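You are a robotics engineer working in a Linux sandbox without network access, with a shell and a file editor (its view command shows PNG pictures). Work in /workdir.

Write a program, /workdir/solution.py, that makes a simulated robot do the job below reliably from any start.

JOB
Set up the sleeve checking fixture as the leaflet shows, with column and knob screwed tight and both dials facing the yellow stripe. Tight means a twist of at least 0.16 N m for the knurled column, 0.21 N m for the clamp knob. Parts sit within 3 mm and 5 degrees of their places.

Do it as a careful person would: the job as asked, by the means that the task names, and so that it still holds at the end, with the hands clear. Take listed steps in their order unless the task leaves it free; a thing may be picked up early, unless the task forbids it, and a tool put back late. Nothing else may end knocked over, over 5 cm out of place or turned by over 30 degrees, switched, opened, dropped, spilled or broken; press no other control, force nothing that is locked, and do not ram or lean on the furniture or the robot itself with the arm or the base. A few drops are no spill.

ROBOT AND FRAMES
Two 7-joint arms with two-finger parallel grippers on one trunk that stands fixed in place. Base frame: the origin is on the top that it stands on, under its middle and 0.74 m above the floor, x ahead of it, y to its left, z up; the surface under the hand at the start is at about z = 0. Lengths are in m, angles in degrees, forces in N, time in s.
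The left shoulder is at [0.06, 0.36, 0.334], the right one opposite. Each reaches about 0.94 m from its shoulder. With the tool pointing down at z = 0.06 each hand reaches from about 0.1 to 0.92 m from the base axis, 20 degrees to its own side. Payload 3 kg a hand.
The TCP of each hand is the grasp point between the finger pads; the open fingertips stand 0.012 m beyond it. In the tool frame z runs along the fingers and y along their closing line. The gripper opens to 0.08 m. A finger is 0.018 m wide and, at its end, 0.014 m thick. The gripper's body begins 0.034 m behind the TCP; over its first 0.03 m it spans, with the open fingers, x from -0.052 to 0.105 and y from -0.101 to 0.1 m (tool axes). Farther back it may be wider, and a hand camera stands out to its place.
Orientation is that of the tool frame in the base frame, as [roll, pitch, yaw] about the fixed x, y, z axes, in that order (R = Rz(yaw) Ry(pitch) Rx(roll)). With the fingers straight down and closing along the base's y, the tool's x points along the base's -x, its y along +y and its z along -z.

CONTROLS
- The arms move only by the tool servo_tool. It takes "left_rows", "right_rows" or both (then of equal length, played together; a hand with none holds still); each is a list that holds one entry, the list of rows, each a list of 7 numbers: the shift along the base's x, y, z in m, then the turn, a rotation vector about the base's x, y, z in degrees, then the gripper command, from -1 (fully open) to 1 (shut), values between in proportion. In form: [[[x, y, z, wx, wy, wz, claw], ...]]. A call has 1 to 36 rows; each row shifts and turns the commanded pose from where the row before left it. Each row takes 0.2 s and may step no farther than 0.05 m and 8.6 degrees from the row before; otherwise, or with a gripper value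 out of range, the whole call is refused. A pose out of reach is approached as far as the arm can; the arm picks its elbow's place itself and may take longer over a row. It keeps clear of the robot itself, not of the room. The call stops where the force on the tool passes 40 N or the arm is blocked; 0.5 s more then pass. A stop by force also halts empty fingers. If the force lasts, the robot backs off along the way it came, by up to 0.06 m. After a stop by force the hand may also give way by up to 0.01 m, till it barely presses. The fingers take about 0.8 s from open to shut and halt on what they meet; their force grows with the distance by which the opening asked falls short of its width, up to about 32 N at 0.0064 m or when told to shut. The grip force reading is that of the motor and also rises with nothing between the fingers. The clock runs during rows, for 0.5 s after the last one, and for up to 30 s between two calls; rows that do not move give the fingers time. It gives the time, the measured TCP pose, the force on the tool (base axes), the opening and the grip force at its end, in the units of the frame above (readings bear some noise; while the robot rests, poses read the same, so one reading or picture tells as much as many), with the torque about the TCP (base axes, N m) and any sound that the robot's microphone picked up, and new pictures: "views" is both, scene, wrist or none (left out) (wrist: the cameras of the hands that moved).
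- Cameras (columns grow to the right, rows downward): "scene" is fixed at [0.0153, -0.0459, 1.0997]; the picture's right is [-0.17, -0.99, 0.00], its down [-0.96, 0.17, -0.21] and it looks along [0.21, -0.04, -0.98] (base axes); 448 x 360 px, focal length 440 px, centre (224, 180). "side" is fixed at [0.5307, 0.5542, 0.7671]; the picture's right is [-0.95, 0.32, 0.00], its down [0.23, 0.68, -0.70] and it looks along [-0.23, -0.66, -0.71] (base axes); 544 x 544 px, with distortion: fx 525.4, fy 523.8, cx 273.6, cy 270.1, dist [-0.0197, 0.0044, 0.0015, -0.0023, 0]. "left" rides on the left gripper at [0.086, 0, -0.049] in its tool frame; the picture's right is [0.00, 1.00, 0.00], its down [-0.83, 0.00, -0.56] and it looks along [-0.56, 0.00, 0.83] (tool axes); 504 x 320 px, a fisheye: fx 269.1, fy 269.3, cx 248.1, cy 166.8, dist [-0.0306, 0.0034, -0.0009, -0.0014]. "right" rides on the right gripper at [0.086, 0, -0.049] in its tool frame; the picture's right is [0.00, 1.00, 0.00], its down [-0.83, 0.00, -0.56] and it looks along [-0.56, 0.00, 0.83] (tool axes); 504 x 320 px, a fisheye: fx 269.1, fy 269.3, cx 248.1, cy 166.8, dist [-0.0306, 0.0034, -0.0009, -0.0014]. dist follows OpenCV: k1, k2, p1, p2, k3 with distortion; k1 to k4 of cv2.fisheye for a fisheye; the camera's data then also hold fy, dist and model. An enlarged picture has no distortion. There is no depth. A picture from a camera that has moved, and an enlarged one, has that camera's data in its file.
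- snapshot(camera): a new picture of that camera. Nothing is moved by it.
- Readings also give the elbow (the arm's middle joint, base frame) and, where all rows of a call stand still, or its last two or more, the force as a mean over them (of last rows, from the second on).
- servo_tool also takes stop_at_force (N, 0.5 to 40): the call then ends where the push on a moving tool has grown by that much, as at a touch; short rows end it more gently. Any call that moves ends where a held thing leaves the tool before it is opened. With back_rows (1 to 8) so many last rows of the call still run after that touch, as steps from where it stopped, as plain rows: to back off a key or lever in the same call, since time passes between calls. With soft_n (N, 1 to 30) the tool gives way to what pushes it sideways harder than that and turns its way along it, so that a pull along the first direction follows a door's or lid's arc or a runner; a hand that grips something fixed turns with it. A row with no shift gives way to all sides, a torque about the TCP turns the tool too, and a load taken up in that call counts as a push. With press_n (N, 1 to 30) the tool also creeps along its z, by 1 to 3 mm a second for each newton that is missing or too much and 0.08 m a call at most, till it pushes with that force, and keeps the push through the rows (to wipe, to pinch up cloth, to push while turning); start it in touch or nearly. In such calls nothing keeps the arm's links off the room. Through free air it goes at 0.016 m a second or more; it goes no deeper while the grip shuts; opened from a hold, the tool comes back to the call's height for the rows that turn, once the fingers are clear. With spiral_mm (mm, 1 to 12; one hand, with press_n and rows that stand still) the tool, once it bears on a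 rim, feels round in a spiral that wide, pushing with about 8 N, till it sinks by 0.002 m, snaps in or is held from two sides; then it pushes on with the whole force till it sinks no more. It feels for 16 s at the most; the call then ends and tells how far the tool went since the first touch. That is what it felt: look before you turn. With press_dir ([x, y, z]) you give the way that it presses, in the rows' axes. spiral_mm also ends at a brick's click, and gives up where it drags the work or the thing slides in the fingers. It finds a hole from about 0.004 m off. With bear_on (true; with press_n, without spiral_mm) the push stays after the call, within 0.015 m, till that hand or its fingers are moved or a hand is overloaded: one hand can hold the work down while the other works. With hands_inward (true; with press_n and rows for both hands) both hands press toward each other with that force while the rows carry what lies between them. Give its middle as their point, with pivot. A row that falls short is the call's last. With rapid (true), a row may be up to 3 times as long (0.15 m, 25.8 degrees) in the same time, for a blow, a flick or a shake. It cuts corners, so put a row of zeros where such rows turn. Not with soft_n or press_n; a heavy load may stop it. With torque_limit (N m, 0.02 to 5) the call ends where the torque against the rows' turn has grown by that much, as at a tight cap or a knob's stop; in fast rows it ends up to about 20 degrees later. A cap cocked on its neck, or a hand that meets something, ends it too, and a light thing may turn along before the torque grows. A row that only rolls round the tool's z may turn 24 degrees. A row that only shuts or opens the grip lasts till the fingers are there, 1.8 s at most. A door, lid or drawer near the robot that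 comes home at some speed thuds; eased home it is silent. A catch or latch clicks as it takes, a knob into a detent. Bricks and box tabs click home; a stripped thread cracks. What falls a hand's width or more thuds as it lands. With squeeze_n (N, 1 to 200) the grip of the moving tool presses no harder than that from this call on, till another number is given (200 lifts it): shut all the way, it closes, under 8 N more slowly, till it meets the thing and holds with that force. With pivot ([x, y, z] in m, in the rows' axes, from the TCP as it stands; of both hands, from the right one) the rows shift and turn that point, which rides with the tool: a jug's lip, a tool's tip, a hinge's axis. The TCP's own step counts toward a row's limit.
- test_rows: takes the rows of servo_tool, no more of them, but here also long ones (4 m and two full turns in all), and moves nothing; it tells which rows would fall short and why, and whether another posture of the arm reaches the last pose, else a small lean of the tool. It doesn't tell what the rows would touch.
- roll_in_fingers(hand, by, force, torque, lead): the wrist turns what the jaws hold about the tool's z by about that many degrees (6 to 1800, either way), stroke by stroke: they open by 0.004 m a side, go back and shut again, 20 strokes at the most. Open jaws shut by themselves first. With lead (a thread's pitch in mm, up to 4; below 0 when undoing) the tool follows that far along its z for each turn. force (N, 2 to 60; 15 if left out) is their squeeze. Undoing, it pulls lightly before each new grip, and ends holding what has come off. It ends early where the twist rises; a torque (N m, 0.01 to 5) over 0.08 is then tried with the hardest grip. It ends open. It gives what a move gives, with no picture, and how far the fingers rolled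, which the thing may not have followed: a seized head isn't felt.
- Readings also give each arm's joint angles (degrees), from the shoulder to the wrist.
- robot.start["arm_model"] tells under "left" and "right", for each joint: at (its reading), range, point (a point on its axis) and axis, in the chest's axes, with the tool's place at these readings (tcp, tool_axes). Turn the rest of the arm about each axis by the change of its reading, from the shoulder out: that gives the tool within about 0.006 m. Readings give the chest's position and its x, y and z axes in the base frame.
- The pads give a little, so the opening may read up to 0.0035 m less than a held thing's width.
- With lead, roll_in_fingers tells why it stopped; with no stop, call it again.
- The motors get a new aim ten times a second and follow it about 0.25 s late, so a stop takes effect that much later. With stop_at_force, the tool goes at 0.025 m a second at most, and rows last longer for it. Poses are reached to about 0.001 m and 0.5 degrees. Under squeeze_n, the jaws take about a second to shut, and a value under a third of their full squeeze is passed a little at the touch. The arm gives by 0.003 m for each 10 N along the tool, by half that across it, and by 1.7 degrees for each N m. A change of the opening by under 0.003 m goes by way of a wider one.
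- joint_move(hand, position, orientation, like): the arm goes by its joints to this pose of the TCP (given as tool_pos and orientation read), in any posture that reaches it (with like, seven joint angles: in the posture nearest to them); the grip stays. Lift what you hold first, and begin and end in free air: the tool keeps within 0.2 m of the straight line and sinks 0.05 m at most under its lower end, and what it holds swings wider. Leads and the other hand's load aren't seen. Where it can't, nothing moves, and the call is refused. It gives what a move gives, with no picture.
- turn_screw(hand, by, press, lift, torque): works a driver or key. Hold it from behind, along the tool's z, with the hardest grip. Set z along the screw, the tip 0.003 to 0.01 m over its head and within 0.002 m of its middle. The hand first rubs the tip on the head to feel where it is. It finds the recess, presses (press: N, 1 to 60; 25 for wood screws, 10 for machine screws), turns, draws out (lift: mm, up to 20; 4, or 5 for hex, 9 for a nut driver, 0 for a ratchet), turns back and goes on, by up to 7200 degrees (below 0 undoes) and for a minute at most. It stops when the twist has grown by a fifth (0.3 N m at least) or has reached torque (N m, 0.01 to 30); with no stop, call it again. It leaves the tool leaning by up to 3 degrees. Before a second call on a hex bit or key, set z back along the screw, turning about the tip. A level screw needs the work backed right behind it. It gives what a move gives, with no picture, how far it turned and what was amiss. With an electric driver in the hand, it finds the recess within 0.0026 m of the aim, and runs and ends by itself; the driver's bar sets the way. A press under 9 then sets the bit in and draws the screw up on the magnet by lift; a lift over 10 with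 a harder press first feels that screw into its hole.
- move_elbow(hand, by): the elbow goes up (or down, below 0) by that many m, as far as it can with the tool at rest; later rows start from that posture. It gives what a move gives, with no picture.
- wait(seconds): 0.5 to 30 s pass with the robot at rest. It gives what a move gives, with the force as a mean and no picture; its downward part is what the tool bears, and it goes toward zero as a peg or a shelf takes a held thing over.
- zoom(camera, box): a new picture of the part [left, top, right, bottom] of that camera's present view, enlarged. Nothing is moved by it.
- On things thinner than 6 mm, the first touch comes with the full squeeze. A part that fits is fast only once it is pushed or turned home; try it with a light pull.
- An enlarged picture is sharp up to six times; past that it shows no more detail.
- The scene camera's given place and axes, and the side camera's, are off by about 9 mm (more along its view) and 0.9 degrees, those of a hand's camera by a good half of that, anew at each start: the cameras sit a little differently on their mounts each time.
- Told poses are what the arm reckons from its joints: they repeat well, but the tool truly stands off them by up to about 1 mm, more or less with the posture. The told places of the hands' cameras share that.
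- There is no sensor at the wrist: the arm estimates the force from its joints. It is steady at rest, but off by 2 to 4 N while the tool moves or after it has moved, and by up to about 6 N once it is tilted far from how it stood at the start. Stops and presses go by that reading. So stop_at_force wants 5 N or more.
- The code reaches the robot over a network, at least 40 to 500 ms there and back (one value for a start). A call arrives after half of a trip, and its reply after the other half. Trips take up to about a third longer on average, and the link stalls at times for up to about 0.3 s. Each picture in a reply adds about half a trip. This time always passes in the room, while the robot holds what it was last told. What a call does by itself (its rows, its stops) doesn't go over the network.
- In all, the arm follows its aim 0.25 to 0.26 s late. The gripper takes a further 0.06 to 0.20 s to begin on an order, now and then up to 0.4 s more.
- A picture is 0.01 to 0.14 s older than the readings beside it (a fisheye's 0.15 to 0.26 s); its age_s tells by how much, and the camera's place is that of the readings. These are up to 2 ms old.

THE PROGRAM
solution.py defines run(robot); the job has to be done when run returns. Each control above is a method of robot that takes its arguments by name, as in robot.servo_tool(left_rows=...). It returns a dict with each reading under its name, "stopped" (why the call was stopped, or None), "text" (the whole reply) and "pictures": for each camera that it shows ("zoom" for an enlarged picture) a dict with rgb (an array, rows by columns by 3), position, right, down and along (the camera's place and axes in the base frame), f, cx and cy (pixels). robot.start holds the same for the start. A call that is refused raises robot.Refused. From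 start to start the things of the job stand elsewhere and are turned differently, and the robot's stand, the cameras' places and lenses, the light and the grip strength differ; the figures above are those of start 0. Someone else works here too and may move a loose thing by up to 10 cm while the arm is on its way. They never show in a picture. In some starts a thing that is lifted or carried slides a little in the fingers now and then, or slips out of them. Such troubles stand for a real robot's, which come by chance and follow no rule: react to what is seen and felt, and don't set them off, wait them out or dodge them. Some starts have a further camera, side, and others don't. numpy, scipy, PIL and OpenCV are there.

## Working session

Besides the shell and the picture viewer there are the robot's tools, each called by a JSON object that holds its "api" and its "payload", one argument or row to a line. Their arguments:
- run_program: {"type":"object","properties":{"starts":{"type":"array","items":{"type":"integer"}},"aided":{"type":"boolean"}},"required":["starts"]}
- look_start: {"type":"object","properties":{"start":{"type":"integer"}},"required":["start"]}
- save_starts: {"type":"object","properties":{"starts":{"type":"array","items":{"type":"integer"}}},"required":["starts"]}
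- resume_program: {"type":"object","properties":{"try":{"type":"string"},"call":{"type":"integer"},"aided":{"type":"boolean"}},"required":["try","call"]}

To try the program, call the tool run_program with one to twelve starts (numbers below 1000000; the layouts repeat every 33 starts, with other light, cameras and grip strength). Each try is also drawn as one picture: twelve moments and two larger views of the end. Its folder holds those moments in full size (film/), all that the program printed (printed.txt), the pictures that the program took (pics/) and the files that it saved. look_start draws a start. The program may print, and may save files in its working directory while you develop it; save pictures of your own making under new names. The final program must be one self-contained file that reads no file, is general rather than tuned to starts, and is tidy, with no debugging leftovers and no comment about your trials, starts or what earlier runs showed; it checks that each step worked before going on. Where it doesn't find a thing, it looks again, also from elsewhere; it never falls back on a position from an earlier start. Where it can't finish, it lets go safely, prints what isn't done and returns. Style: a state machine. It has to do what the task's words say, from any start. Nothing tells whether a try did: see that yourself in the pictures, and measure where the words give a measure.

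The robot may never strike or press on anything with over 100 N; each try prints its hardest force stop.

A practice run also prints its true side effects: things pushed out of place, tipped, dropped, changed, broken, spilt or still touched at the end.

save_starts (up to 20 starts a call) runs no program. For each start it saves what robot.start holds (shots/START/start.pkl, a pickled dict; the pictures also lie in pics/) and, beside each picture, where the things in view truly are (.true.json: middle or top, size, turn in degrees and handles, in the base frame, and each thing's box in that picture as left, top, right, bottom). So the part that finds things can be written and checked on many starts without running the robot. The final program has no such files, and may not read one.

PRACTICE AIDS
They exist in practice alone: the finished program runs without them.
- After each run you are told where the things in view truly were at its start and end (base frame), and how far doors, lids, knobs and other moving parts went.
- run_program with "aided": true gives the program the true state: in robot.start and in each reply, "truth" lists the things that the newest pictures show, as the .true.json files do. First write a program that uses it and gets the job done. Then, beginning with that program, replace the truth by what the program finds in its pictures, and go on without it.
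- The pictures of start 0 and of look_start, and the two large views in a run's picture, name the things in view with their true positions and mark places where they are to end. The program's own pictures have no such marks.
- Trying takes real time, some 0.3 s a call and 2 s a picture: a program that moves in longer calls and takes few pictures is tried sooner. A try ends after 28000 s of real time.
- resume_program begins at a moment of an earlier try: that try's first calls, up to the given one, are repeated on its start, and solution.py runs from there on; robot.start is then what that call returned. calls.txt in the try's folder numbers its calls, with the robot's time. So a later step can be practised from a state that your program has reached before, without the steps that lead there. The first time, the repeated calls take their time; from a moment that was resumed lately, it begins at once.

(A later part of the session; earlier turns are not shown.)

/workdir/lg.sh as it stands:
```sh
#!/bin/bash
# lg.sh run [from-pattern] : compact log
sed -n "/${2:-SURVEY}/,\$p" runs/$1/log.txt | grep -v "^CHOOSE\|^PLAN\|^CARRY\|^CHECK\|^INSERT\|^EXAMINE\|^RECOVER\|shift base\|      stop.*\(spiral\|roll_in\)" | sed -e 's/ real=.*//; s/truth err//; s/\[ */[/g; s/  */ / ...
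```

```bash
cd /workdir && ./lg.sh 049_start202 "DROP bridge" 160 | head -42; echo ======; ./lg.sh 049_start220 "DROP spigot" 160 | head -60
```

```text
 DROP bridge [0.252 -0.173 0.15 ]
 exc left servo_tool the bridge slipped out of the fingers
 !! CARRY the bridge slipped out of the fingers
SEARCH bridge t=1207
 candidate bridge 0.75 [0.25 -0.182 0.005] | [-0.7 0.2 -1. ] tilt 0 yaw -78.0
 examine bridge 0.84 [0.25 -0.182 0.005] -> [0.2506 -0.1814 0.0056] tilt 0 [136, 137] [136, 137] False | [-0.4 0.6 -0.4] tilt 0 yaw -78.0
 examine bridge 0.84 [0.251 -0.181 0.006] -> [0.2507 -0.1814 0.0056] tilt 0 [138, 139] [138, 139] False | [-0.3 0.6 -0.4] tilt 0 yaw -78.0
TAKE bridge t=1229
 plan left tilt 0.0 cost 1.0 open 6.1 to_seat False pad [73.6 -0. 18.8] leave [0.2311 -0.1591 0.0188]
 shift bridge [0. -0.2 -0. ] 0.77 140
 closed 30.0 [-4.1 -0.4 0.1]
 hold bridge [-28.8 -0. 58.5] [-0.5 -46.6 -0.1] 0.6 141 27.7 tilt 46.1 | [0.1 1.3 -0.1] tilt 46 yaw -64.0
 hold bridge [-32.9 0.4 19.9] [-0.2 -25.5 0.1] 0.57 142 27.8 tilt 25.4 | [0.2 -0.8 -2.3] tilt 26 yaw -105.0
 !! CARRY the bridge has shifted too far in the fingers
 hold bridge [-0.3 -0. -1.8] [-0. -0.4 -0.2] 0.82 143 27.8 tilt 25.7 | [0.8 0.8 -0.8] tilt 26 yaw -105.0
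 hold bridge [-105.1 -0. -45.8] [0.1 -77.8 0.5] 0.6 144 27.8 tilt 88.7 | [21.1 71. -37.4] tilt 37 yaw -106.0
 !! CARRY the bridge has shifted too far in the fingers
 hold bridge [-1.4 -0. 1.1] [0. 0.1 -0.2] 0.81 145 27.8 tilt 88.7 | [20.7 68.8 -37. ] tilt 39 yaw -106.0
 hold bridge [0.5 0. -0.9] [0.1 -0.1 -0.2] 0.73 146 27.8 tilt 148.6 | [-63.9 18. 44.8] tilt 99 yaw 168.0
SET_DOWN bridge t=1290
 stop 1294.7 servo_tool {'stop_at_force': 14, 'sum': [-0.3, 0.2, -121.6, 0.0, 0.0, 0.1], 'n': 5, 'claw': 1.0} stopped in row 3 (left hand): the force on the too
 !! SET_DOWN the left hand was held up
 hold bridge [2.1 0. -1.6] [0.1 -0.1 -0.2] 0.74 147 27.8 tilt 148.7 | [-61.9 17.7 45.2] tilt 100 yaw 163.0
 hold bridge [-1.6 0. 0.6] [0. -0.1 0.1] 0.74 148 27.8 tilt 163.7 | [-51.7 0.7 59.9] tilt 114 yaw 179.0
SET_DOWN bridge t=1300
 examine bridge 0.89 [0.16 -0.14 0.03] -> [0.1693 -0.1405 0.0055] tilt 1 [149, 150] [149, 150] False | [0.3 0.5 -0.5] tilt 180 yaw -180.0
TAKE bridge t=1321
 plan left tilt 0 cost 1.4 open 8.0 to_seat True pad [0. 0. 14.] leave [0.3396 -0.1295 0.094 ]
 shift bridge [-0.1 0.2 0. ] 0.83 151
 closed 27.6 [-1.6 2.8 1.3]
 hold bridge [0.3 -0.2 -0.1] [-0. -0.4 0.2] 0.79 152 27.6 tilt 0.1 | [-0.2 0.7 0.2] tilt 180 yaw 180.0
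 hold bridge [-0.5 -0.1 0.1] [-0. -0.2 0.1] 0.76 153 27.6 tilt 0.5 | [-0.2 0.2 0.4] tilt 180 yaw -90.0
 hold bridge [0.1 0. 0.2] [-0. 0.1 -0. ] 0.77 154 27.6 tilt 0.3 | [-0.2 -0.3 0.2] tilt 180 yaw -90.0
 shift column [0. 0. 0.] 0.0 154
 down 0.2 drop 0.0 [0.6 0.1] [-0.3 0. 0.2]
 beside 0.6 0.1
 seated bridge [0.1 -0.1 0. ] 0.0 0.78 [0.96] [155] | [0.2 0.6 0.2] tilt 180 yaw -90.0
 examine washer 0.65 [0.315 -0.257 0.01 ] -> [0.3149 -0.2564 0.0101] tilt 1 [156, 157] [156, 157] False | [-0.1 0.6 0.1] tilt 0 yaw 54.0
TAKE washer t=1368
 plan left tilt 30 cost 14.1 open 2.5 to_seat True pad [-7.4 0. 14.9] leave [0.34 -0.0543 0.1086]
 shift washer [0.4 -0.2 0.2] 0.7 158
 closed 25.0 [1.6 2.8 2.2]
======
 DROP spigot [0.406 0.039 0.171]
 exc left servo_tool the spigot slipped out of the fingers
 !! CARRY the spigot slipped out of the fingers
SEARCH spigot t=806
 candidate spigot 0.51 [0.397 0.045 0.03 ] | [-6.6 5.5 12.9] tilt 180 yaw 85.0
 examine spigot 0.79 [0.397 0.045 0.03 ] -> [0.4045 0.0386 0.0171] tilt 180 [110, 111] [110, 111] False | [0.5 -0.4 0.1] tilt 180 yaw 85.0
 examine spigot 0.79 [0.404 0.039 0.017] -> [0.4046 0.0387 0.0171] tilt 180 [112, 113] [112, 113] False | [0.6 -0.3 0.1] tilt 180 yaw 85.0
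TAKE spigot t=830
 plan right tilt 160 cost 48.4 open 8.0 to_seat False pad [-8. 0. -13.1] leave [0.5394 -0.4011 0.0251]
 shift spigot [-0.1 0.7 0.4] 0.71 114
 closed 36.6 [1.2 1.1 1.6]
 hold spigot [0.1 0.1 -1.5] [0.2 -0. -0.2] 0.69 115 36.6 tilt 102.1 | [0.7 -0.2 -0. ] tilt 102 yaw -31.0
SET_DOWN spigot t=868
 examine spigot 0.8 [0.54 -0.4 0.022] -> [0.5388 -0.4056 0.0188] tilt 90 [116, 117] [116, 117] False | [0.8 0.4 -0.2] tilt 90 yaw -30.0
TAKE spigot t=890
 plan right tilt 66 cost 15.8 open 8.0 to_seat False pad [-26.5 0. 20.8] leave [0.5379 -0.4079 0.0342]
 shift spigot [-0.1 -0.3 0.3] 0.83 118
 closed 36.3 [-2.1 0.5 2.2]
 hold spigot [-0.7 0.1 -0.2] [0. 0. 0.] 0.84 119 36.3 tilt 0.2 | [-0.1 0.2 -0. ] tilt 0 yaw 8.0
SET_DOWN spigot t=924
 examine spigot 0.87 [0.54 -0.399 0.017] -> [0.5404 -0.3995 0.0176] tilt 0 [120, 121] [120, 121] False | [0.4 0.5 0.6] tilt 0 yaw 8.0
TAKE spigot t=948
 plan right tilt 0 cost 2.5 open 8.0 to_seat True pad [0. 0. 38.] leave [0.2898 0.0697 0.047 ]
 shift spigot [-0.2 0. 0.1] 0.81 122
 closed 36.4 [-0.7 0.3 1.1]
 hold spigot [-0.5 0.1 -0.4] [0.1 0.2 -0. ] 0.76 123 36.4 tilt 0.1 | [0. -0.8 -0.1] tilt 0 yaw -172.0
 hold spigot [0.2 0. -0.2] [0. 0.1 -0. ] 0.8 124 36.4 tilt 0.1 | [0.3 -0.4 0.5] tilt 0 yaw -172.0
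 down 0.3 drop -0.0 [-0. 0.] [-0.4 0.8 2.8]
 beside 0.2 0.1
 seated spigot [0. -0.1 0.1] 0.3 0.78 [0.98] [125] | [-0.4 -0.2 0.3] tilt 0 yaw -172.0
 examine column 0.61 [0.26 -0.05 0.051] -> [0.2603 -0.0502 0.051 ] tilt 0 [126, 127] [126, 127] False | [0.3 -0.2 -0. ] tilt 0 yaw 103.0
TAKE column t=998
 plan right tilt 0 cost 1.9 open 8.0 to_seat True pad [0. 0. 60.] leave [0.2896 0.1457 0.082 ]
 shift column [-0.1 -0.1 0.1] 0.52 128
 closed 25.6 [-0.1 0.6 0.7]
 hold column [-0.8 0.3 -0.3] [-0.2 0.4 -0. ] 0.63 129 25.6 tilt 0.6 | [-1.2 0.9 0.3] tilt 1 yaw 28.0
 hold column [-0.6 0.1 0.2] [-0.2 0.3 -0. ] 0.61 130 25.6 tilt 0.4 | [-1.8 1.3 -0.8] tilt 0 yaw 28.0
 down 5.7 drop -0.0 [-0.6 0.5] [0.5 1.2 -1.8]
 beside 0.6 0.3
SCREW column t=1030
 roll 3.0 1.4 None 720.0
 seated column [0.2 0.1 3.4] 0.7 0.64 [0.87] [131] | [-0.8 0.2 2.2] tilt 0 yaw 32.0
 roll 0.1 0.0 the twist at the wrist rose to the torque asked for 677.0
 seated column [0.1 0. 0.4] 0.8 0.61 [0.87] [132] | [-0.4 -0.3 2.9] tilt 0 yaw 33.0
 roll 0.9 0.0 the twist at the wrist rose to the torque asked for 17.0
 seated column [0.1 0.1 0.6] 0.7 0.64 [0.87] [133] | [-0.4 -0.3 -0.1] tilt 0 yaw 32.0
 tighten 0.35 [0.1, 0.02, 0.11, 0.04, -0.06, -0.11, 0.17, 0.14, 0.19, 0.15, 0.22, 0.11, 0.17, 0.07] [-0.26, -0.1, -0.18, -0.26, -0.16, -0.18, -0.19, -0.12]
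 seated column [0.1 -0. 0.6] 0.5 0.67 [1.] [134] | [-0.4 -0.3 0.1] tilt 0 yaw 28.0
 examine pillar 0.68 [0.324 0.431 0.05 ] -> [0.3237 0.4317 0.0504] tilt 0 [135, 136] [135, 136] False | [-0.3 -0.3 0.4] tilt 0 yaw -98.0
TAKE pillar t=1210
 plan right tilt -10 cost 8.7 open 8.0 to_seat True pad [10.8 0. 64.1] leave [0.2904 -0.0059 0.074 ]
 shift pillar [-0.3 0.3 0.3] 0.67 137
 closed 19.8 [0.3 0.4 1.1]
 !! CARRY no free way for the right arm
 hold pillar [-2.2 -0. -1.4] [0.2 -0.5 -0.1] 0.68 138 19.8 tilt 0.6 | [0. -0.5 0.8] tilt 0 yaw -98.0
 !! CARRY no free way for the right arm
 hold pillar [0.1 -0. 0.1] [0. -0.3 -0. ] 0.7 139 19.8 tilt 1.2 | [-0. -0. 0.4] tilt 0 yaw -98.0
 !! CARRY no free way for the right arm
 hold pillar [-0.1 0. -0.2] [-0.1 -0.2 0. ] 0.7 140 19.8 tilt 1.3 | [0.3 -0.1 0.2] tilt 0 yaw -98.0
 hold pillar [0.2 0. -0.1] [-0.1 -0.1 0. ] 0.69 141 19.8 tilt 0.1 | [-0.4 -0.5 0.8] tilt 1 yaw -143.0
```

```bash
cd /workdir && ls && cat build.sh && cat devdrop.py && wc -l src/*.py
```

```text
__pycache__
bak
build.sh
devdrop.py
devhooks.py
devlib.py
devonly.py
dryall.sh
dv.py
ed.py
exp.py
fake.py
lg.sh
mont.py
old
pics
rep.py
runs
shots
solution.py
src
start0
t1.py
t2.py
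t3.py
t4.py
t5.py
tmp
#!/bin/bash
# build.sh dev|drop|final
cd /workdir
if [ "$1" = final ]; then cat src/*.py | grep -v '#dev$' > solution.py; elif [ "$1" = drop ]; then cat src/*.py devhooks.py devdrop.py > solution.py; else cat src/*.py devhooks.py > solution.py; fi
python3 -m py_compile solution.py && wc -l solution.py
_swing=Hand.swing; _DR={'rng':None}
def _sw(s,q):
    if _DR['rng'] is None:
        _DR['rng']=r=np.random.default_rng(int(abs(s.lens[0])*1e4)%100000)
        _DR['kinds']=set(r.choice(['spigot','column','pillar','sleeve','bridge','washer','knob','bush','dial'],4,replace=False)); log('   drop kinds',_DR['kinds'])
    r=_DR['rng']
    if s.held is not None and s.held.kind in _DR['kinds'] and r.random()<0.6:
        part=s.posture+r.uniform(0.2,1.0)*(q-s.posture)
        if s.arm.chain(part[None])[2][0][2,3]<0.27 and _swing(s,part):
            _DR['kinds'].discard(s.held.kind); log('   DROP',s.held.kind,apply(s.tool@s.hold,s.held.shape.middle).round(3))
            s.robot.servo_tool(**{s.name+'_rows':[[[0,0,0,0,0,0,-1.0]]*4]})
            s.set_opening(0.0)
            s.play([np.zeros(6)]*3)
    return _swing(s,q)
Hand.swing=_sw
    99 src/a_head.py
   220 src/b_shapes.py
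   120 src/bb_parts.py
   133 src/c_arm.py
   324 src/d_vision.py
   243 src/f_hand.py
   215 src/g_cell.py
   382 src/h_find.py
   147 src/i_survey.py
   467 src/j_plan.py
   519 src/k_job.py
  2869 total
```

```bash
cd /workdir && cp -r src bak/src_1135 && ./build.sh final && awk 'length>120' solution.py | wc -l && grep -n "print(" solution.py | head -20 && grep -c "#dev" solution.py; cat devhooks.py | head -60
```

```text
2843 solution.py
0
2808:        print("The fixture is set up.")
2833:        print(f"Not done: {', '.join(undone) or ('facing the dials' if self.base else 'anything')} ({self.trouble}).")
0
import builtins,pickle,time
_LOG=open('log.txt','w')
def log(*a): builtins.print(*a,file=_LOG,flush=True)
PICLOG=[]; _T0=time.time(); _TR={}
NAMES={'rest button':'button','centring spigot':'spigot','guide pillar':'pillar','master sleeve':'sleeve','gauge bridge':'bridge','thick washer':'washer','stem bush':'bush','dial gauge':'dial','knurled column':'column','clamp knob':'knob'}
def CLOCK(job): return f"t={job.cell.hands[0].readings.get('time_s',0):.0f} real={time.time()-_T0:.0f} cpu={time.process_time():.0f}"
def TRUTH(thing):
    m=[(distance(t['centre'],thing.middle),t) for t in _TR.get('t',[]) if NAMES.get(t['name'])==thing.kind]
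    if not m: return ''
    t=min(m,key=lambda v:v[0])[1]
    return f"| truth err {((thing.middle-t['centre'])*1e3).round(1)} tilt {t['tilt']} yaw {t['yaw']}"
_cp=Cell.picture
def _picture(s,hand,target,radius):
    p=_cp(s,hand,target,radius)
    PICLOG.append(dict(hand=hand.name,target=target,readings={k:v for k,v in hand.readings.items() if k.startswith(('left_','right_'))},fix=hand.calibration.mount_fix.copy(),offset=hand.calibration.offset.copy(),
        things=[(t.kind,t.pose.copy(),t.fitted,t is hand.held) for t in s.things],hold=hand.hold,outline=s.outline,truth=_TR.get('t')))
    p.n=len(PICLOG)-1
    pickle.dump(PICLOG,open('piclog.pkl','wb')); return p
Cell.picture=_picture
_run=run
def run(robot):
    z=robot.zoom
    class R:
        def __getattr__(s,n): return getattr(robot,n)
        def zoom(s,**k):
            r=z(**k)
            if r.get('truth'): _TR['t']=r['truth'] if isinstance(r['truth'],list) else r['truth'].get('things',[])
            return r
    try: _run(R())
    except Exception:
        import traceback; log(traceback.format_exc()); raise
    log('END',round(time.time()-_T0))
_call=Hand.call
_TRACE=open('trace.txt','w')
def _c(s,control,**a):
    rows=a.get(s.name+'_rows')
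    d={k:v for k,v in a.items() if not k.endswith('_rows') and k not in('like','hand')}
    if rows: d['sum']=(np.sum(rows[0],axis=0)[:6]*[1e3,1e3,1e3,1,1,1]).round(1).tolist(); d['n']=len(rows[0]); d['claw']=round(rows[0][-1][6],2)
    if 'position' in d: d['position']=np.round(d['position'],3).tolist(); d['orientation']=np.round(d['orientation']).tolist()
    try: r=_call(s,control,**a)
    except Exception as e:
        builtins.print(s.name,control,d,'EXC',e,file=_TRACE,flush=True); log('      exc',s.name,control,str(e)[:150]); raise
    builtins.print(r['time_s'],s.name,control,d,'->',np.round(s.reading('tool_pos'),4).tolist(),s.reading('orientation'),'F',s.reading('wrist_force'),s.reading('wrist_torque'),'gap',s.opening,'q',s.reading('joint angles'),r['stopped'] or '',file=_TRACE,flush=True)
    if r['stopped'] and a.get('stop_at_force',99)>9: log('      stop',r['time_s'],control,d,r['stopped'][:200])
    return r
Hand.call=_c
def EXTRA(r): return {k:v for k,v in r.items() if not k.startswith(('left_','right_','chest','time_s','text','stopped','pictures','truth'))}
_sv=Job.survey
def _survey(s):
    r=_sv(s); pickle.dump(([(t.kind,t.pose) for t in s.cell.things],s.cell.outline),open('things.pkl','wb')); return r
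Job.survey=_survey
```

```bash
cd /workdir && cat src/k_job.py
```

```text
# ---------------------------------------------------------------- close checks

def seen_shift(picture, thing, blockers, least=FAINT_FIT):
    """How far off its believed place one picture shows a thing, or None if it isn't there."""
    offsets = [np.zeros(3), *(1.5 * MM * heading(degrees) for degrees in range(0, 360, 60))]
    fit = CloseFit(thing.shape, [shifted(thing.pose, offset) for offset in offsets], [picture], blockers,
                   (0.5, 0.5, 0.02, 1, 1, 1.5) if thing.shape.loose else FIXED, samples=400)
    fit.guesses[:] = thing.pose
    fit.refine(2.5, 1.2, 0.5).keep(1, 3.5 * MM)
    shift = fit.middles(fit.as_seen(0))[0] - thing.middle
    log('    shift', thing.kind, (shift * 1e3).round(1), round(fit.score[0], 2), picture.n)  #dev
    return shift if fit.score[0] > least else None


def seen_hold(hand, picture, blockers):
    """The held part's pose in the tool's frame as the picture shows it, or None.

    It may have slid along the pads, and a dial held by its rim may have spun. That it has pivoted between the pads,
    by a little or a lot, is believed only if that suits the picture better.
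    """
    tool, believed, best = hand.tool, hand.tool @ hand.hold, (FAINT_FIT, None)
    spins, spread, frame = [0], (3, 3, 0.3, 1, 1.5), axes(tool[:3, 1], tool[:3, 0])
    if hand.held.kind == "dial" and abs(hand.hold[1, 0]) < 0.7:
        spins, spread, frame = (-12, -6, 0, 6, 12), (3, 3, 1.5, 8, 1.5), axes(tool[:3, 1], believed[:3, 0])
    near, far = list(itertools.product((-4, 0, 4), (-3, 0, 3, 7))), list(itertools.product((-10, 0, 10), repeat=2))
    for slides, pivots, handicap in ((near, [0], 0.0), (near, (-24, -12, -5, 0, 5, 12, 24), 0.04),
                                     (far, range(0, 360, 15), 0.2)):
        if slides is far and best[0] > FAIR_FIT:
            break
        guesses = [tool @ pose((x * MM, 0, z * MM), turn(Y, degrees)) @ hand.hold @ about_dial(X, spin)
                   for (x, z), degrees, spin in itertools.product(slides, pivots, spins)]
        fit = CloseFit(hand.held.shape, guesses, [picture], blockers, (*spread, 15 if handicap else 1.5), frame, 80)
        fit.refine(2.5, 1.2).keep(8)
        fit.guesses[:], fit.samples = fit.poses if slides is far else believed, 400
        fit.refine(0.8, 0.4).keep(1)
        best = max(best, (fit.score[0] - handicap, inverse(tool) @ fit.as_seen(0)[0]), key=lambda option: option[0])
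    hold = hand.hold if best[1] is None else best[1]  #dev
    log('    hold', hand.held.kind, ((apply(hold, hand.held.shape.middle) - apply(hand.hold, hand.held.shape.middle)) * 1e3).round(1), np.degrees(rotation_vector(hold[:3, :3] @ hand.hold[:3, :3].T)).round(1), round(best[0], 2), picture.n, round(hand.opening * 1e3, 1), 'tilt', round(angle((tool @ hold)[:3, 2], Z), 1), TRUTH(Thing(hand.held.kind, tool @ hold)))  #dev
    return best[1]


def seen_in_seat(seat, thing, pictures, blockers):
    """The part's pose as the pictures show it in or over its seat, or None."""
    homes, yaw_spread = [seat.pose], 1
    if seat.kind == "dial":
        homes, yaw_spread = pose(seat.pose[:3, 3], upright(thing.pose)[:3, :3]) @ SPINS[::2], 15
    guesses = [raised(home, height * MM) for home in homes for height in (0, 2, 4, 6, 8, 11)]
    fit = CloseFit(thing.shape, guesses, pictures, blockers, (0.7, 0.7, 6, 2, 2, yaw_spread), samples=300)
    fit.refine(2, 1, 0.5).keep(1)
    log('    seated', seat.kind, ((fit.middles(fit.poses)[0] - apply(seat.pose, thing.shape.middle)) * 1e3).round(1), round(angle(fit.poses[0][:3, 2], Z), 1), round(fit.score[0], 2), fit.edge_scores()[1].round(2), [p.n for p in pictures], TRUTH(thing))  #dev
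    return fit.poses[0] if fit.score[0] > FAINT_FIT else None


def is_home(seat, T):
    middle = SHAPES[seat.kind].middle
    return distance(apply(T, middle), apply(seat.pose, middle)) < 2.2 * MM and lean(T) < 4


def steady(picture, cell, base):
    """Corrects a picture's place so that it shows the base just where it stands."""
    shift = seen_shift(picture, base, cell.solids(but=[base]))
    if shift is not None:
        picture.correction, picture.doubt = picture.correction - shift, 0.3 * MM


# ---------------------------------------------------------------- the job

THREAD_PITCH = 1.5
TRIES_PER_SEAT = 14
MOST_SETBACKS = 40


class State(Enum):
    SURVEY = auto()
    CHOOSE = auto()
    SEARCH = auto()
    EXAMINE = auto()
    PLAN = auto()
    DRAG = auto()
    TAKE = auto()
    CARRY = auto()
    SET_DOWN = auto()
    INSERT = auto()
    SCREW = auto()
    CHECK = auto()
    FACE_DIALS = auto()
    REVIEW = auto()
    RECOVER = auto()
    GIVE_UP = auto()
    DONE = auto()


class Job:
    """The state machine. Each state is a method that returns the next state."""

    def __init__(self, robot):
        self.robot, self.cell = robot, Cell(robot)
        self.base = self.seat = self.thing = self.move = None
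        self.to_seat = False
        self.last_seen = {}
        self.setbacks = 0
        self.trouble = "too many tries failed"

    def run(self):
        state = State.SURVEY
        while state is not State.DONE:
            log(state.name, self.thing and self.thing.kind, CLOCK(self))  #dev
            try:
                state = getattr(self, state.name.lower())()
            except (Setback, self.robot.Refused) as setback:
                self.trouble, self.setbacks = str(setback), self.setbacks + 1
                log('   !!', state.name, str(setback)[:150])  #dev
                if isinstance(setback, Slip):
                    self.cell.forget(setback.thing)
                    self.last_seen[setback.thing.kind] = setback.place
                state = State.DONE if state is State.GIVE_UP else State.RECOVER

    # ---- helpers

    def plan_seating(self, *ignoring):
        """A move of the part straight to its seat, as if these other parts were out of the way; or None."""
        cell, thing, seat = self.cell, self.thing, self.seat
        target = Site(thing.shape, seat.pose @ SPINS[::12 if seat.kind == "bridge" else 1],
                      cell.solids(but=[thing, *ignoring]) + cell.bounds(), depth=seat.depth * MM, drop=seat.drop * MM)
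        families = GRIPS[thing.kind]
        if seat.twist:
            families = [[grip for grip in families[0] if abs(grip.tool[0, 3]) < 0.1 * MM]]
        elif seat.kind == "bridge":
            families = [family for family in families if abs(family[0].tilt) <= 20]
        return plan_move(cell, thing, taking_site(cell, thing, ignoring), target, families, ignoring)

    def neighbours(self, *places):
        """The other loose parts near these places, the nearest first."""
        gaps = {other: min(distance(other.middle, place) for place in places) - other.shape.radius
                for other in self.cell.loose_parts() if other is not self.thing}
        return sorted((other for other in gaps if gaps[other] < 0.14), key=gaps.get)

    def turn_to(self, in_the_way):
        """Goes on with one of these parts instead, unless all have been turned to too often."""
        other = min(in_the_way, key=lambda each: each.shifts, default=None)
        if other is None or other.shifts > 2:
            return False
        other.shifts += 1
        self.thing = other
        return True

    def go_above(self, hand, path):
        """Travels to the free end of a path of tool poses, in a posture from which the arm can follow it.

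        The path's other end is shunned from now on, unless the work there is done.
        """
        q, cost = stances(hand, [tool.reshape(1, 4, 4) for tool in path], self.cell.obstacles(hand, but=[self.thing]))
        hand.shunned.append(path[0].reshape(4, 4))
        if not np.isfinite(cost[0]):
            raise Setback(f"the {hand.name} arm does not reach there")
        self.cell.travel(hand, q[0])

    def withdraw(self, hand):
        hand.slide(hovering(hand.tool, hand.carried_balls(), 0.045), stride=0.02)

    def lift(self, hand):
        """Lifts the held part, gently at first, and a little away from a stand that it touches."""
        sidesteps = 5 * MM * np.array([0 * X, *map(heading, range(0, 360, 45))])
        skin = apply(hand.tool @ hand.hold, hand.held.shape.skin)
        room = clearance(self.cell.fixed[1:], skin + sidesteps[:, None], 0, 5 * MM)
        hand.slide(shifted(hand.tool, sidesteps[room.argmax()] + 0.02 * Z), stride=0.005)
        self.withdraw(hand)

    def let_go(self, hand):
        thing, hand.held = hand.held, None
        thing.pose = hand.tool @ hand.hold
        hand.set_opening(hand.held_width + 6 * MM)
        self.withdraw(hand)

    def close_on(self, thing, move, path, squeeze=200):
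        """Goes down the path and shuts the fingers on the part; False if that fails."""
        hand = move.hand
        self.go_above(hand, path)
        hand.set_opening(move.opening)
        hand.creep(backed_off(move.taking))
        picture = self.cell.picture(hand, thing.middle, thing.shape.radius + 0.015)
        shift = seen_shift(picture, thing, self.cell.solids(but=[thing]), max(FAINT_FIT, 0.55 * thing.score))
        if shift is not None:
            taking = shifted(move.taking, shift * [1, 1, 0])
            hand.slide(backed_off(taking, 0.8 * STAND_OFF))
            hand.slide(taking, stop_at_force=10)
            if hand.at(taking):
                hand.set_opening(0.0, squeeze_n=squeeze)
                log('    closed', round(hand.opening * 1e3, 1), np.round(hand.reading('wrist_force'), 1))  #dev
                if hand.pinches(move.grip.width) and hand.opening < move.grip.width + (2 if self.to_seat else 6) * MM:
                    hand.shunned.pop()
                    return True
                hand.set_opening(move.opening)
            log('    missed', ((inverse(taking) @ hand.tool)[:3, 3] * 1e3).round(1))  #dev
            hand.slide(backed_off(taking), stride=0.015)
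        self.withdraw(hand)
        return False

    def look_at_hold(self, hand):
        """Takes a picture of the held part and what is under it, and notes how it sits in the fingers."""
        shape = hand.held.shape
        picture = self.cell.picture(hand, apply(hand.tool @ hand.hold, shape.middle) - 0.012 * Z, shape.radius + 0.03)
        hold = seen_hold(hand, picture, self.cell.solids())
        if hold is not None:
            hand.hold = hold
        return picture

    def aim_anew(self):
        """Suits the end of the move to how the part now sits in the fingers."""
        self.move.leaving = plan_leaving(self.cell, self.move.hand, self.move.target)
        if self.move.leaving is None:
            raise Setback(f"the {self.thing.kind} has shifted too far in the fingers")

    def confirm(self, seat, thing, least_views=1):
        """Looks at a seat from up to three sides, and notes whether the part is home in it."""
        middle, pictures = apply(seat.pose, thing.shape.middle), []
        for view in range(1, 4):
            picture = self.cell.look(middle, max(0.07, thing.shape.radius + 0.02), 0.27, (42, 54, 66), pictures, thing)
            if picture:
                steady(picture, self.cell, self.base)
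                pictures.append(picture)
            if pictures and view >= least_views:
                seen = seen_in_seat(seat, thing, pictures, self.cell.solids(but=[thing]))
                if seen is not None and is_home(seat, seen):
                    self.fill(seat, thing, seen)
                    return True
        seat.filled_by, thing.fitted = None, False
        return False

    @staticmethod
    def fill(seat, thing, seen):
        thing.pose = pose(seat.pose[:3, 3], upright(seen)[:3, :3]) if seat.kind == "dial" else seat.pose
        seat.filled_by, thing.fitted = thing, True

    def on_thread(self):
        return bool(self.seat.twist and np.isfinite(self.seat.height_of(self.thing)))

    # ---- states

    def survey(self):
        self.cell.rise()
        self.base = survey(self.cell, self.setbacks)
        return State.CHOOSE

    def choose(self):
        """Takes up the first seat that is still empty, and a part for it."""
        self.seat = next((seat for seat in self.cell.seats if seat.filled_by is None), None)
        if self.seat is None:
            return State.FACE_DIALS
        self.seat.tries += 1
        if self.seat.tries > TRIES_PER_SEAT:
            self.trouble = f"the {self.seat.kind} could not be put in its place"
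            return State.GIVE_UP
        parts = [thing for thing in self.cell.loose_parts() if thing.kind == self.seat.kind]
        if all(thing.doubtful for thing in parts) and (not parts or self.seat.tries % 5 == 1):
            return State.SEARCH
        self.thing = min(parts, key=lambda thing: (thing.doubtful, distance(thing.middle, self.seat.pose[:3, 3])
                                                   + 0.3 * thing.mishaps))
        return State.EXAMINE

    def search(self):
        search(self.cell, self.seat.kind, self.last_seen.get(self.seat.kind))
        if any(thing.kind == self.seat.kind for thing in self.cell.loose_parts()):
            return State.CHOOSE
        self.trouble = f"no {self.seat.kind} was found"
        return State.GIVE_UP

    def examine(self):
        thing, seat, place = self.thing, self.seat, self.thing.middle
        if not examine(self.cell, thing):
            self.last_seen[thing.kind] = place
            look_for(self.cell, thing.kind, place * [1, 1, 0])
            return State.CHOOSE
        if not seat.twist and np.isfinite(seat.height_of(thing)) and is_home(seat, thing.pose):
            self.fill(seat, thing, thing.pose)
            return State.CHOOSE
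        return State.PLAN

    def plan(self):
        """Plans a move to the seat; failing that, one that clears the way or gives a better grip."""
        cell, thing, seat = self.cell, self.thing, self.seat
        loose = cell.loose_parts()
        in_the_way = in_contact(thing, thing.pose, loose, (0.008, 0.02, 0.04), -2.5 * MM)
        if not in_the_way and thing.kind == seat.kind:
            in_the_way = in_contact(thing, seat.pose, loose, (0.0, 0.02, 0.04), 1 * MM)
            self.move, self.to_seat = None if in_the_way else self.plan_seating(), True
            if self.move:
                return State.TAKE
            near = self.neighbours(thing.middle, seat.pose[:3, 3])
            if not in_the_way and near and self.plan_seating(*near):
                in_the_way = [other for other in near if self.plan_seating(other)] or near
        if self.turn_to(in_the_way):
            return State.EXAMINE
        self.move, self.to_seat = None if self.on_thread() else plan_setting_down(cell, thing), False
        if self.move:
            return State.TAKE
        thing.mishaps += 1
        for hand in cell.hands:
            hand.shunned.clear()
        self.move = None if self.on_thread() or thing.mishaps % 2 == 0 else plan_dragging(cell, thing)
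        if self.move:
            return State.DRAG
        if self.turn_to(self.neighbours(thing.middle)):
            return State.EXAMINE
        raise Setback(f"there is no way to grip the {thing.kind}")

    def drag(self):
        """Draws a part that can't be gripped out into the open, with the shut fingertips on its top."""
        move, hand = self.move, self.move.hand
        way = (move.leaving - move.taking)[:3, 3]
        log('    drag', hand.name, 'tilt', round(angle(move.taking[:3, 2], -Z)), round(move.cost, 1), move.taking[:3, 3].round(4), way.round(3))  #dev
        path = dragging_path(move.taking, move.leaving)
        self.go_above(hand, path)
        hand.set_opening(0.0)
        hand.creep(path[2])
        hand.creep(raised(move.taking, 6 * MM), leeway=8 * MM)
        if hand.slide(raised(hand.tool, move.taking[2, 3] - hand.tool[2, 3] - 4 * MM), stride=0.002, stop_at_force=6):
            log('    pressed', ((hand.tool - move.taking)[:3, 3] * 1e3).round(1), hand.reading('wrist_force'))  #dev
            hand.play([np.zeros(6)] * 3 + [np.r_[way / 12, 0, 0, 0]] * 12, press_n=6, press_dir=[0, 0, -1])
            log('    dragged', ((hand.tool - move.taking)[:3, 3] * 1e3).round(1), hand.reading('wrist_force'))  #dev
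            self.thing.pose = shifted(self.thing.pose, 0.8 * way)
        self.withdraw(hand)
        return State.EXAMINE

    def take(self):
        move, thing, hand = self.move, self.thing, self.move.hand
        log('    plan', hand.name, 'tilt', move.grip.tilt, 'cost', round(move.cost, 1), 'open', round((move.opening - move.grip.width) * 500, 1), 'to_seat', self.to_seat, 'pad', (inverse(move.grip.tool)[:3, 3] * 1e3).round(1), 'leave', move.leaving[:3, 3].round(4))  #dev
        if not self.close_on(thing, move, taking_site(self.cell, thing).path(move.taking, move.grip)):
            thing.mishaps += 1
            return State.CHOOSE
        hand.hold, hand.held_width = inverse(move.grip.tool), max(move.grip.width, hand.opening)
        if self.on_thread():
            return State.SCREW
        hand.held = thing
        self.lift(hand)
        if thing.kind == "bridge":
            self.look_at_hold(hand)
            self.aim_anew()
        return State.CARRY

    def carry(self):
        """Brings the part over its target, and makes sure that it can be left there as it now sits."""
        move, hand = self.move, self.move.hand
        for _ in range(2):
            grip = Grip(inverse(hand.hold), hand.held_width, 0.0, 0.0)
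            self.go_above(hand, move.target.path(move.leaving, grip))
            hand.shunned.pop()
            self.look_at_hold(hand)
            self.aim_anew()
            if np.linalg.norm(rotation_vector(move.leaving[:3, :3] @ hand.tool[:3, :3].T)) < 0.2:
                break
        return State.INSERT if self.to_seat else State.SET_DOWN

    def set_down(self):
        hand, leaving = self.move.hand, self.move.leaving
        hand.shunned.append(leaving)
        hand.slide(pose(np.r_[leaving[:2, 3], hand.tool[2, 3]], leaving[:3, :3]))
        touched = hand.slide(raised(leaving, 0.015), stop_at_force=14)
        if not hand.at(raised(leaving, 0.015), 30 * MM if touched else 4 * MM, 4):
            raise Setback(f"the {hand.name} hand was held up")
        if not touched:
            hand.slide(raised(leaving, -2.5 * MM), stride=0.002, stop_at_force=6)
        hand.shunned.pop()
        self.let_go(hand)
        return State.CHOOSE

    def line_up(self):
        """Brings the part just over its seat and looks at both; the tool's pose that then puts it home."""
        seat, hand, leaving = self.seat, self.move.hand, self.move.leaving
        seated = pose(seat.pose[:3, 3], (leaving @ hand.hold)[:3, :3])
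        receiver = min(self.cell.of_kind(seat.receiver), key=lambda thing: distance(thing.middle, seated[:3, 3]))
        hand.slide(pose(np.r_[leaving[:2, 3], hand.tool[2, 3]], leaving[:3, :3]))
        hand.creep(raised(seated @ inverse(hand.hold), (seat.depth + 6) * MM))
        shift = seen_shift(self.look_at_hold(hand), receiver,
                           self.cell.solids(but=[receiver]) + hand.held.shape.placed(hand.tool @ hand.hold))
        return shifted(seated, 0 * Z if shift is None else shift * [1, 1, 0]) @ inverse(hand.hold)

    def lower(self, aim, drop):
        """Lowers the part and, where it stands on a rim, feels for the way in; True once it is in."""
        seat, hand = self.seat, self.move.hand
        depth = seat.depth * MM
        hand.slide(raised(aim, depth + 4 * MM), stride=0.003, twist=2)
        hand.slide(raised(aim, drop if drop > MM else -1.5 * MM), stride=0.003, stop_at_force=9)
        heights = [np.inf, (hand.tool @ hand.hold)[2, 3] - seat.pose[2, 3]]
        log('    down', round(heights[-1] * 1e3, 1), 'drop', round(drop * 1e3, 1), ((hand.tool - aim)[:2, 3] * 1e3).round(1), np.round(hand.reading('wrist_force'), 1))  #dev
        inside = depth - 1.5 * MM if seat.twist else max(drop + 2.5 * MM, depth / 2)
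        while inside < heights[-1] < heights[-2] - 3 * MM:
            hand.play([np.zeros(6)], press_n=10, spiral_mm=4 if heights[-1] > depth - 8 * MM else 2.5,
                      press_dir=[0, 0, -1])
            log('    spiral', round(((hand.tool @ hand.hold)[2, 3] - seat.pose[2, 3]) * 1e3, 1), ((hand.tool - aim)[:2, 3] * 1e3).round(1))  #dev
            self.look_at_hold(hand)
            heights.append((hand.tool @ hand.hold)[2, 3] - seat.pose[2, 3])
        held = hand.tool @ hand.hold
        beside = distance(apply(held, (depth - heights[-1]) * Z)[:2], seat.pose[:2, 3])
        log('    beside', round(beside * 1e3, 1), round(lean(held), 1))  #dev
        return -5 * MM < heights[-1] < inside + MM and lean(held) < 12 and beside < 8 * MM

    def insert(self):
        """Puts the part in its seat; where that fails, it is lifted for another go, and later gripped anew."""
        seat, move, hand = self.seat, self.move, self.move.hand
        drop = (move.leaving @ hand.hold)[2, 3] - seat.pose[2, 3]
        hand.shunned.append(move.leaving)
        aim = self.line_up()
        if hand.at(aim, seat.depth * MM + 0.02, 10) and self.lower(aim, drop):
            hand.shunned.pop()
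            if seat.twist:
                return State.SCREW
            self.let_go(hand)
            return State.CHECK
        move.failures += 1
        if move.failures > 2:
            raise Setback(f"the {seat.kind} does not go in")
        self.lift(hand)
        return State.CARRY

    def screw(self):
        """Turns the part down two turns at a time, following it by sight, until it is home and bears the twist."""
        hand, seat, thing, grip = self.move.hand, self.seat, self.thing, self.move.grip
        thing.pose, hand.held = hand.tool @ hand.hold, None
        height, tight = thing.pose[2, 3] - seat.pose[2, 3], False
        for _ in range(8):
            last_turns = height < 1.5 * THREAD_PITCH * MM
            hand.call("roll_in_fingers", hand=hand.name, by=720, force=15, torque=1.4 * seat.twist,
                      lead=THREAD_PITCH * (0.3 if last_turns else 1))
            reply = dict(hand.readings)  #dev
            hand.set_opening(grip.width + 12 * MM)
            log('    roll', round(((hand.tool @ hand.hold)[2, 3] - seat.pose[2, 3]) * 1e3, 1), round(angle(hand.tool[:3, 2], -Z), 1), reply['stopped'], reply['fingers rolled'])  #dev
            picture = self.cell.picture(hand, thing.middle, thing.shape.radius + 0.03)
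            seen = seen_in_seat(seat, thing, [picture], self.cell.solids(but=[thing]))
            height = max(0.0, height - 2 * THREAD_PITCH * MM if seen is None else seen[2, 3] - seat.pose[2, 3])
            thing.pose = raised(seat.pose, height)
            hand.slide(pose(thing.pose[:3, 3], upright(hand.tool @ inverse(grip.tool))[:3, :3]) @ grip.tool,
                       stride=0.003, twist=2)
            tight = last_turns and height < 2 * MM and hand.tighten() > 1.1 * seat.twist
            if tight:
                break
        self.withdraw(hand)
        if not tight:
            raise Setback(f"the {seat.kind} did not tighten")
        return State.CHECK

    def check(self):
        self.confirm(self.seat, self.thing)
        return State.CHOOSE

    def face_dials(self):
        """Turns each dial in its bush until it is seen to face the stripe."""
        for seat in (seat for seat in self.cell.seats if seat.kind == "dial"):
            self.thing = dial = seat.filled_by
            if not self.confirm(seat, dial, 2):
                return State.CHOOSE
            log('    facing', round(angle(dial.pose[:3, 0], seat.pose[:3, 0]), 1))  #dev
            if angle(dial.pose[:3, 0], seat.pose[:3, 0]) > 2.5:
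                seat.tries += 1
                if seat.tries > TRIES_PER_SEAT:
                    return State.GIVE_UP
                self.turn_dial(dial)
                return State.FACE_DIALS
        return State.REVIEW

    def turn_dial(self, dial):
        option = plan_turning(self.cell, dial, self.base.pose[:3, :3])
        if option is None:
            raise Setback("there is no way to turn the dial")
        move, path, degrees = option
        hand = move.hand
        log('    turn', hand.name, round(degrees), round(move.cost, 1))  #dev
        if self.close_on(dial, move, path, squeeze=12):
            count = int(abs(degrees) / 6) + 1
            for done in range(0, count, 36):
                hand.play([np.r_[0, 0, 0, 0, 0, degrees / count]] * min(36, count - done))
            dial.pose = pose(dial.pose[:3, 3], upright(hand.tool @ inverse(move.grip.tool))[:3, :3])
            hand.set_opening(move.grip.width + 6 * MM)
            self.withdraw(hand)

    def review(self):
        """Makes sure that what the bridge doesn't lock in is still home, and takes the hands away."""
        for seat in self.cell.seats:
            if seat.kind in ("sleeve", "bridge", "knob") and not self.confirm(seat, seat.filled_by):
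                return State.CHOOSE
        self.cell.rise()
        print("The fixture is set up.")
        return State.DONE

    def recover(self):
        """Gets the hands clear, and puts down what one of them still holds."""
        if self.setbacks > MOST_SETBACKS or (self.base is None and self.setbacks > 2):
            return State.GIVE_UP
        for hand in self.cell.hands:
            if hand.held is None and hand.asked_opening < hand.opening - 3 * MM:
                hand.set_opening(hand.opening + 8 * MM)
            if not self.cell.is_parked(hand):
                self.withdraw(hand)
            if hand.held:
                self.look_at_hold(hand)
                self.thing, self.to_seat = hand.held, False
                self.thing.pose = hand.tool @ hand.hold
                for site in resting_sites(self.cell, self.thing, [hand], (hand.tool, hand.hold)):
                    self.move.target, self.move.leaving = site, plan_leaving(self.cell, hand, site)
                    if self.move.leaving is not None:
                        return State.CARRY
                return State.GIVE_UP
        return State.CHOOSE if self.base else State.SURVEY

    def give_up(self):
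        undone = [seat.kind for seat in self.cell.seats if seat.filled_by is None]
        print(f"Not done: {', '.join(undone) or ('facing the dials' if self.base else 'anything')} ({self.trouble}).")
        for hand in self.cell.hands:
            if hand.held:
                hand.slide(raised(hand.tool, -hand.tool[2, 3]), stop_at_force=8)
                self.let_go(hand)
        self.cell.rise()
        return State.DONE


def run(robot):
    Job(robot).run()
```

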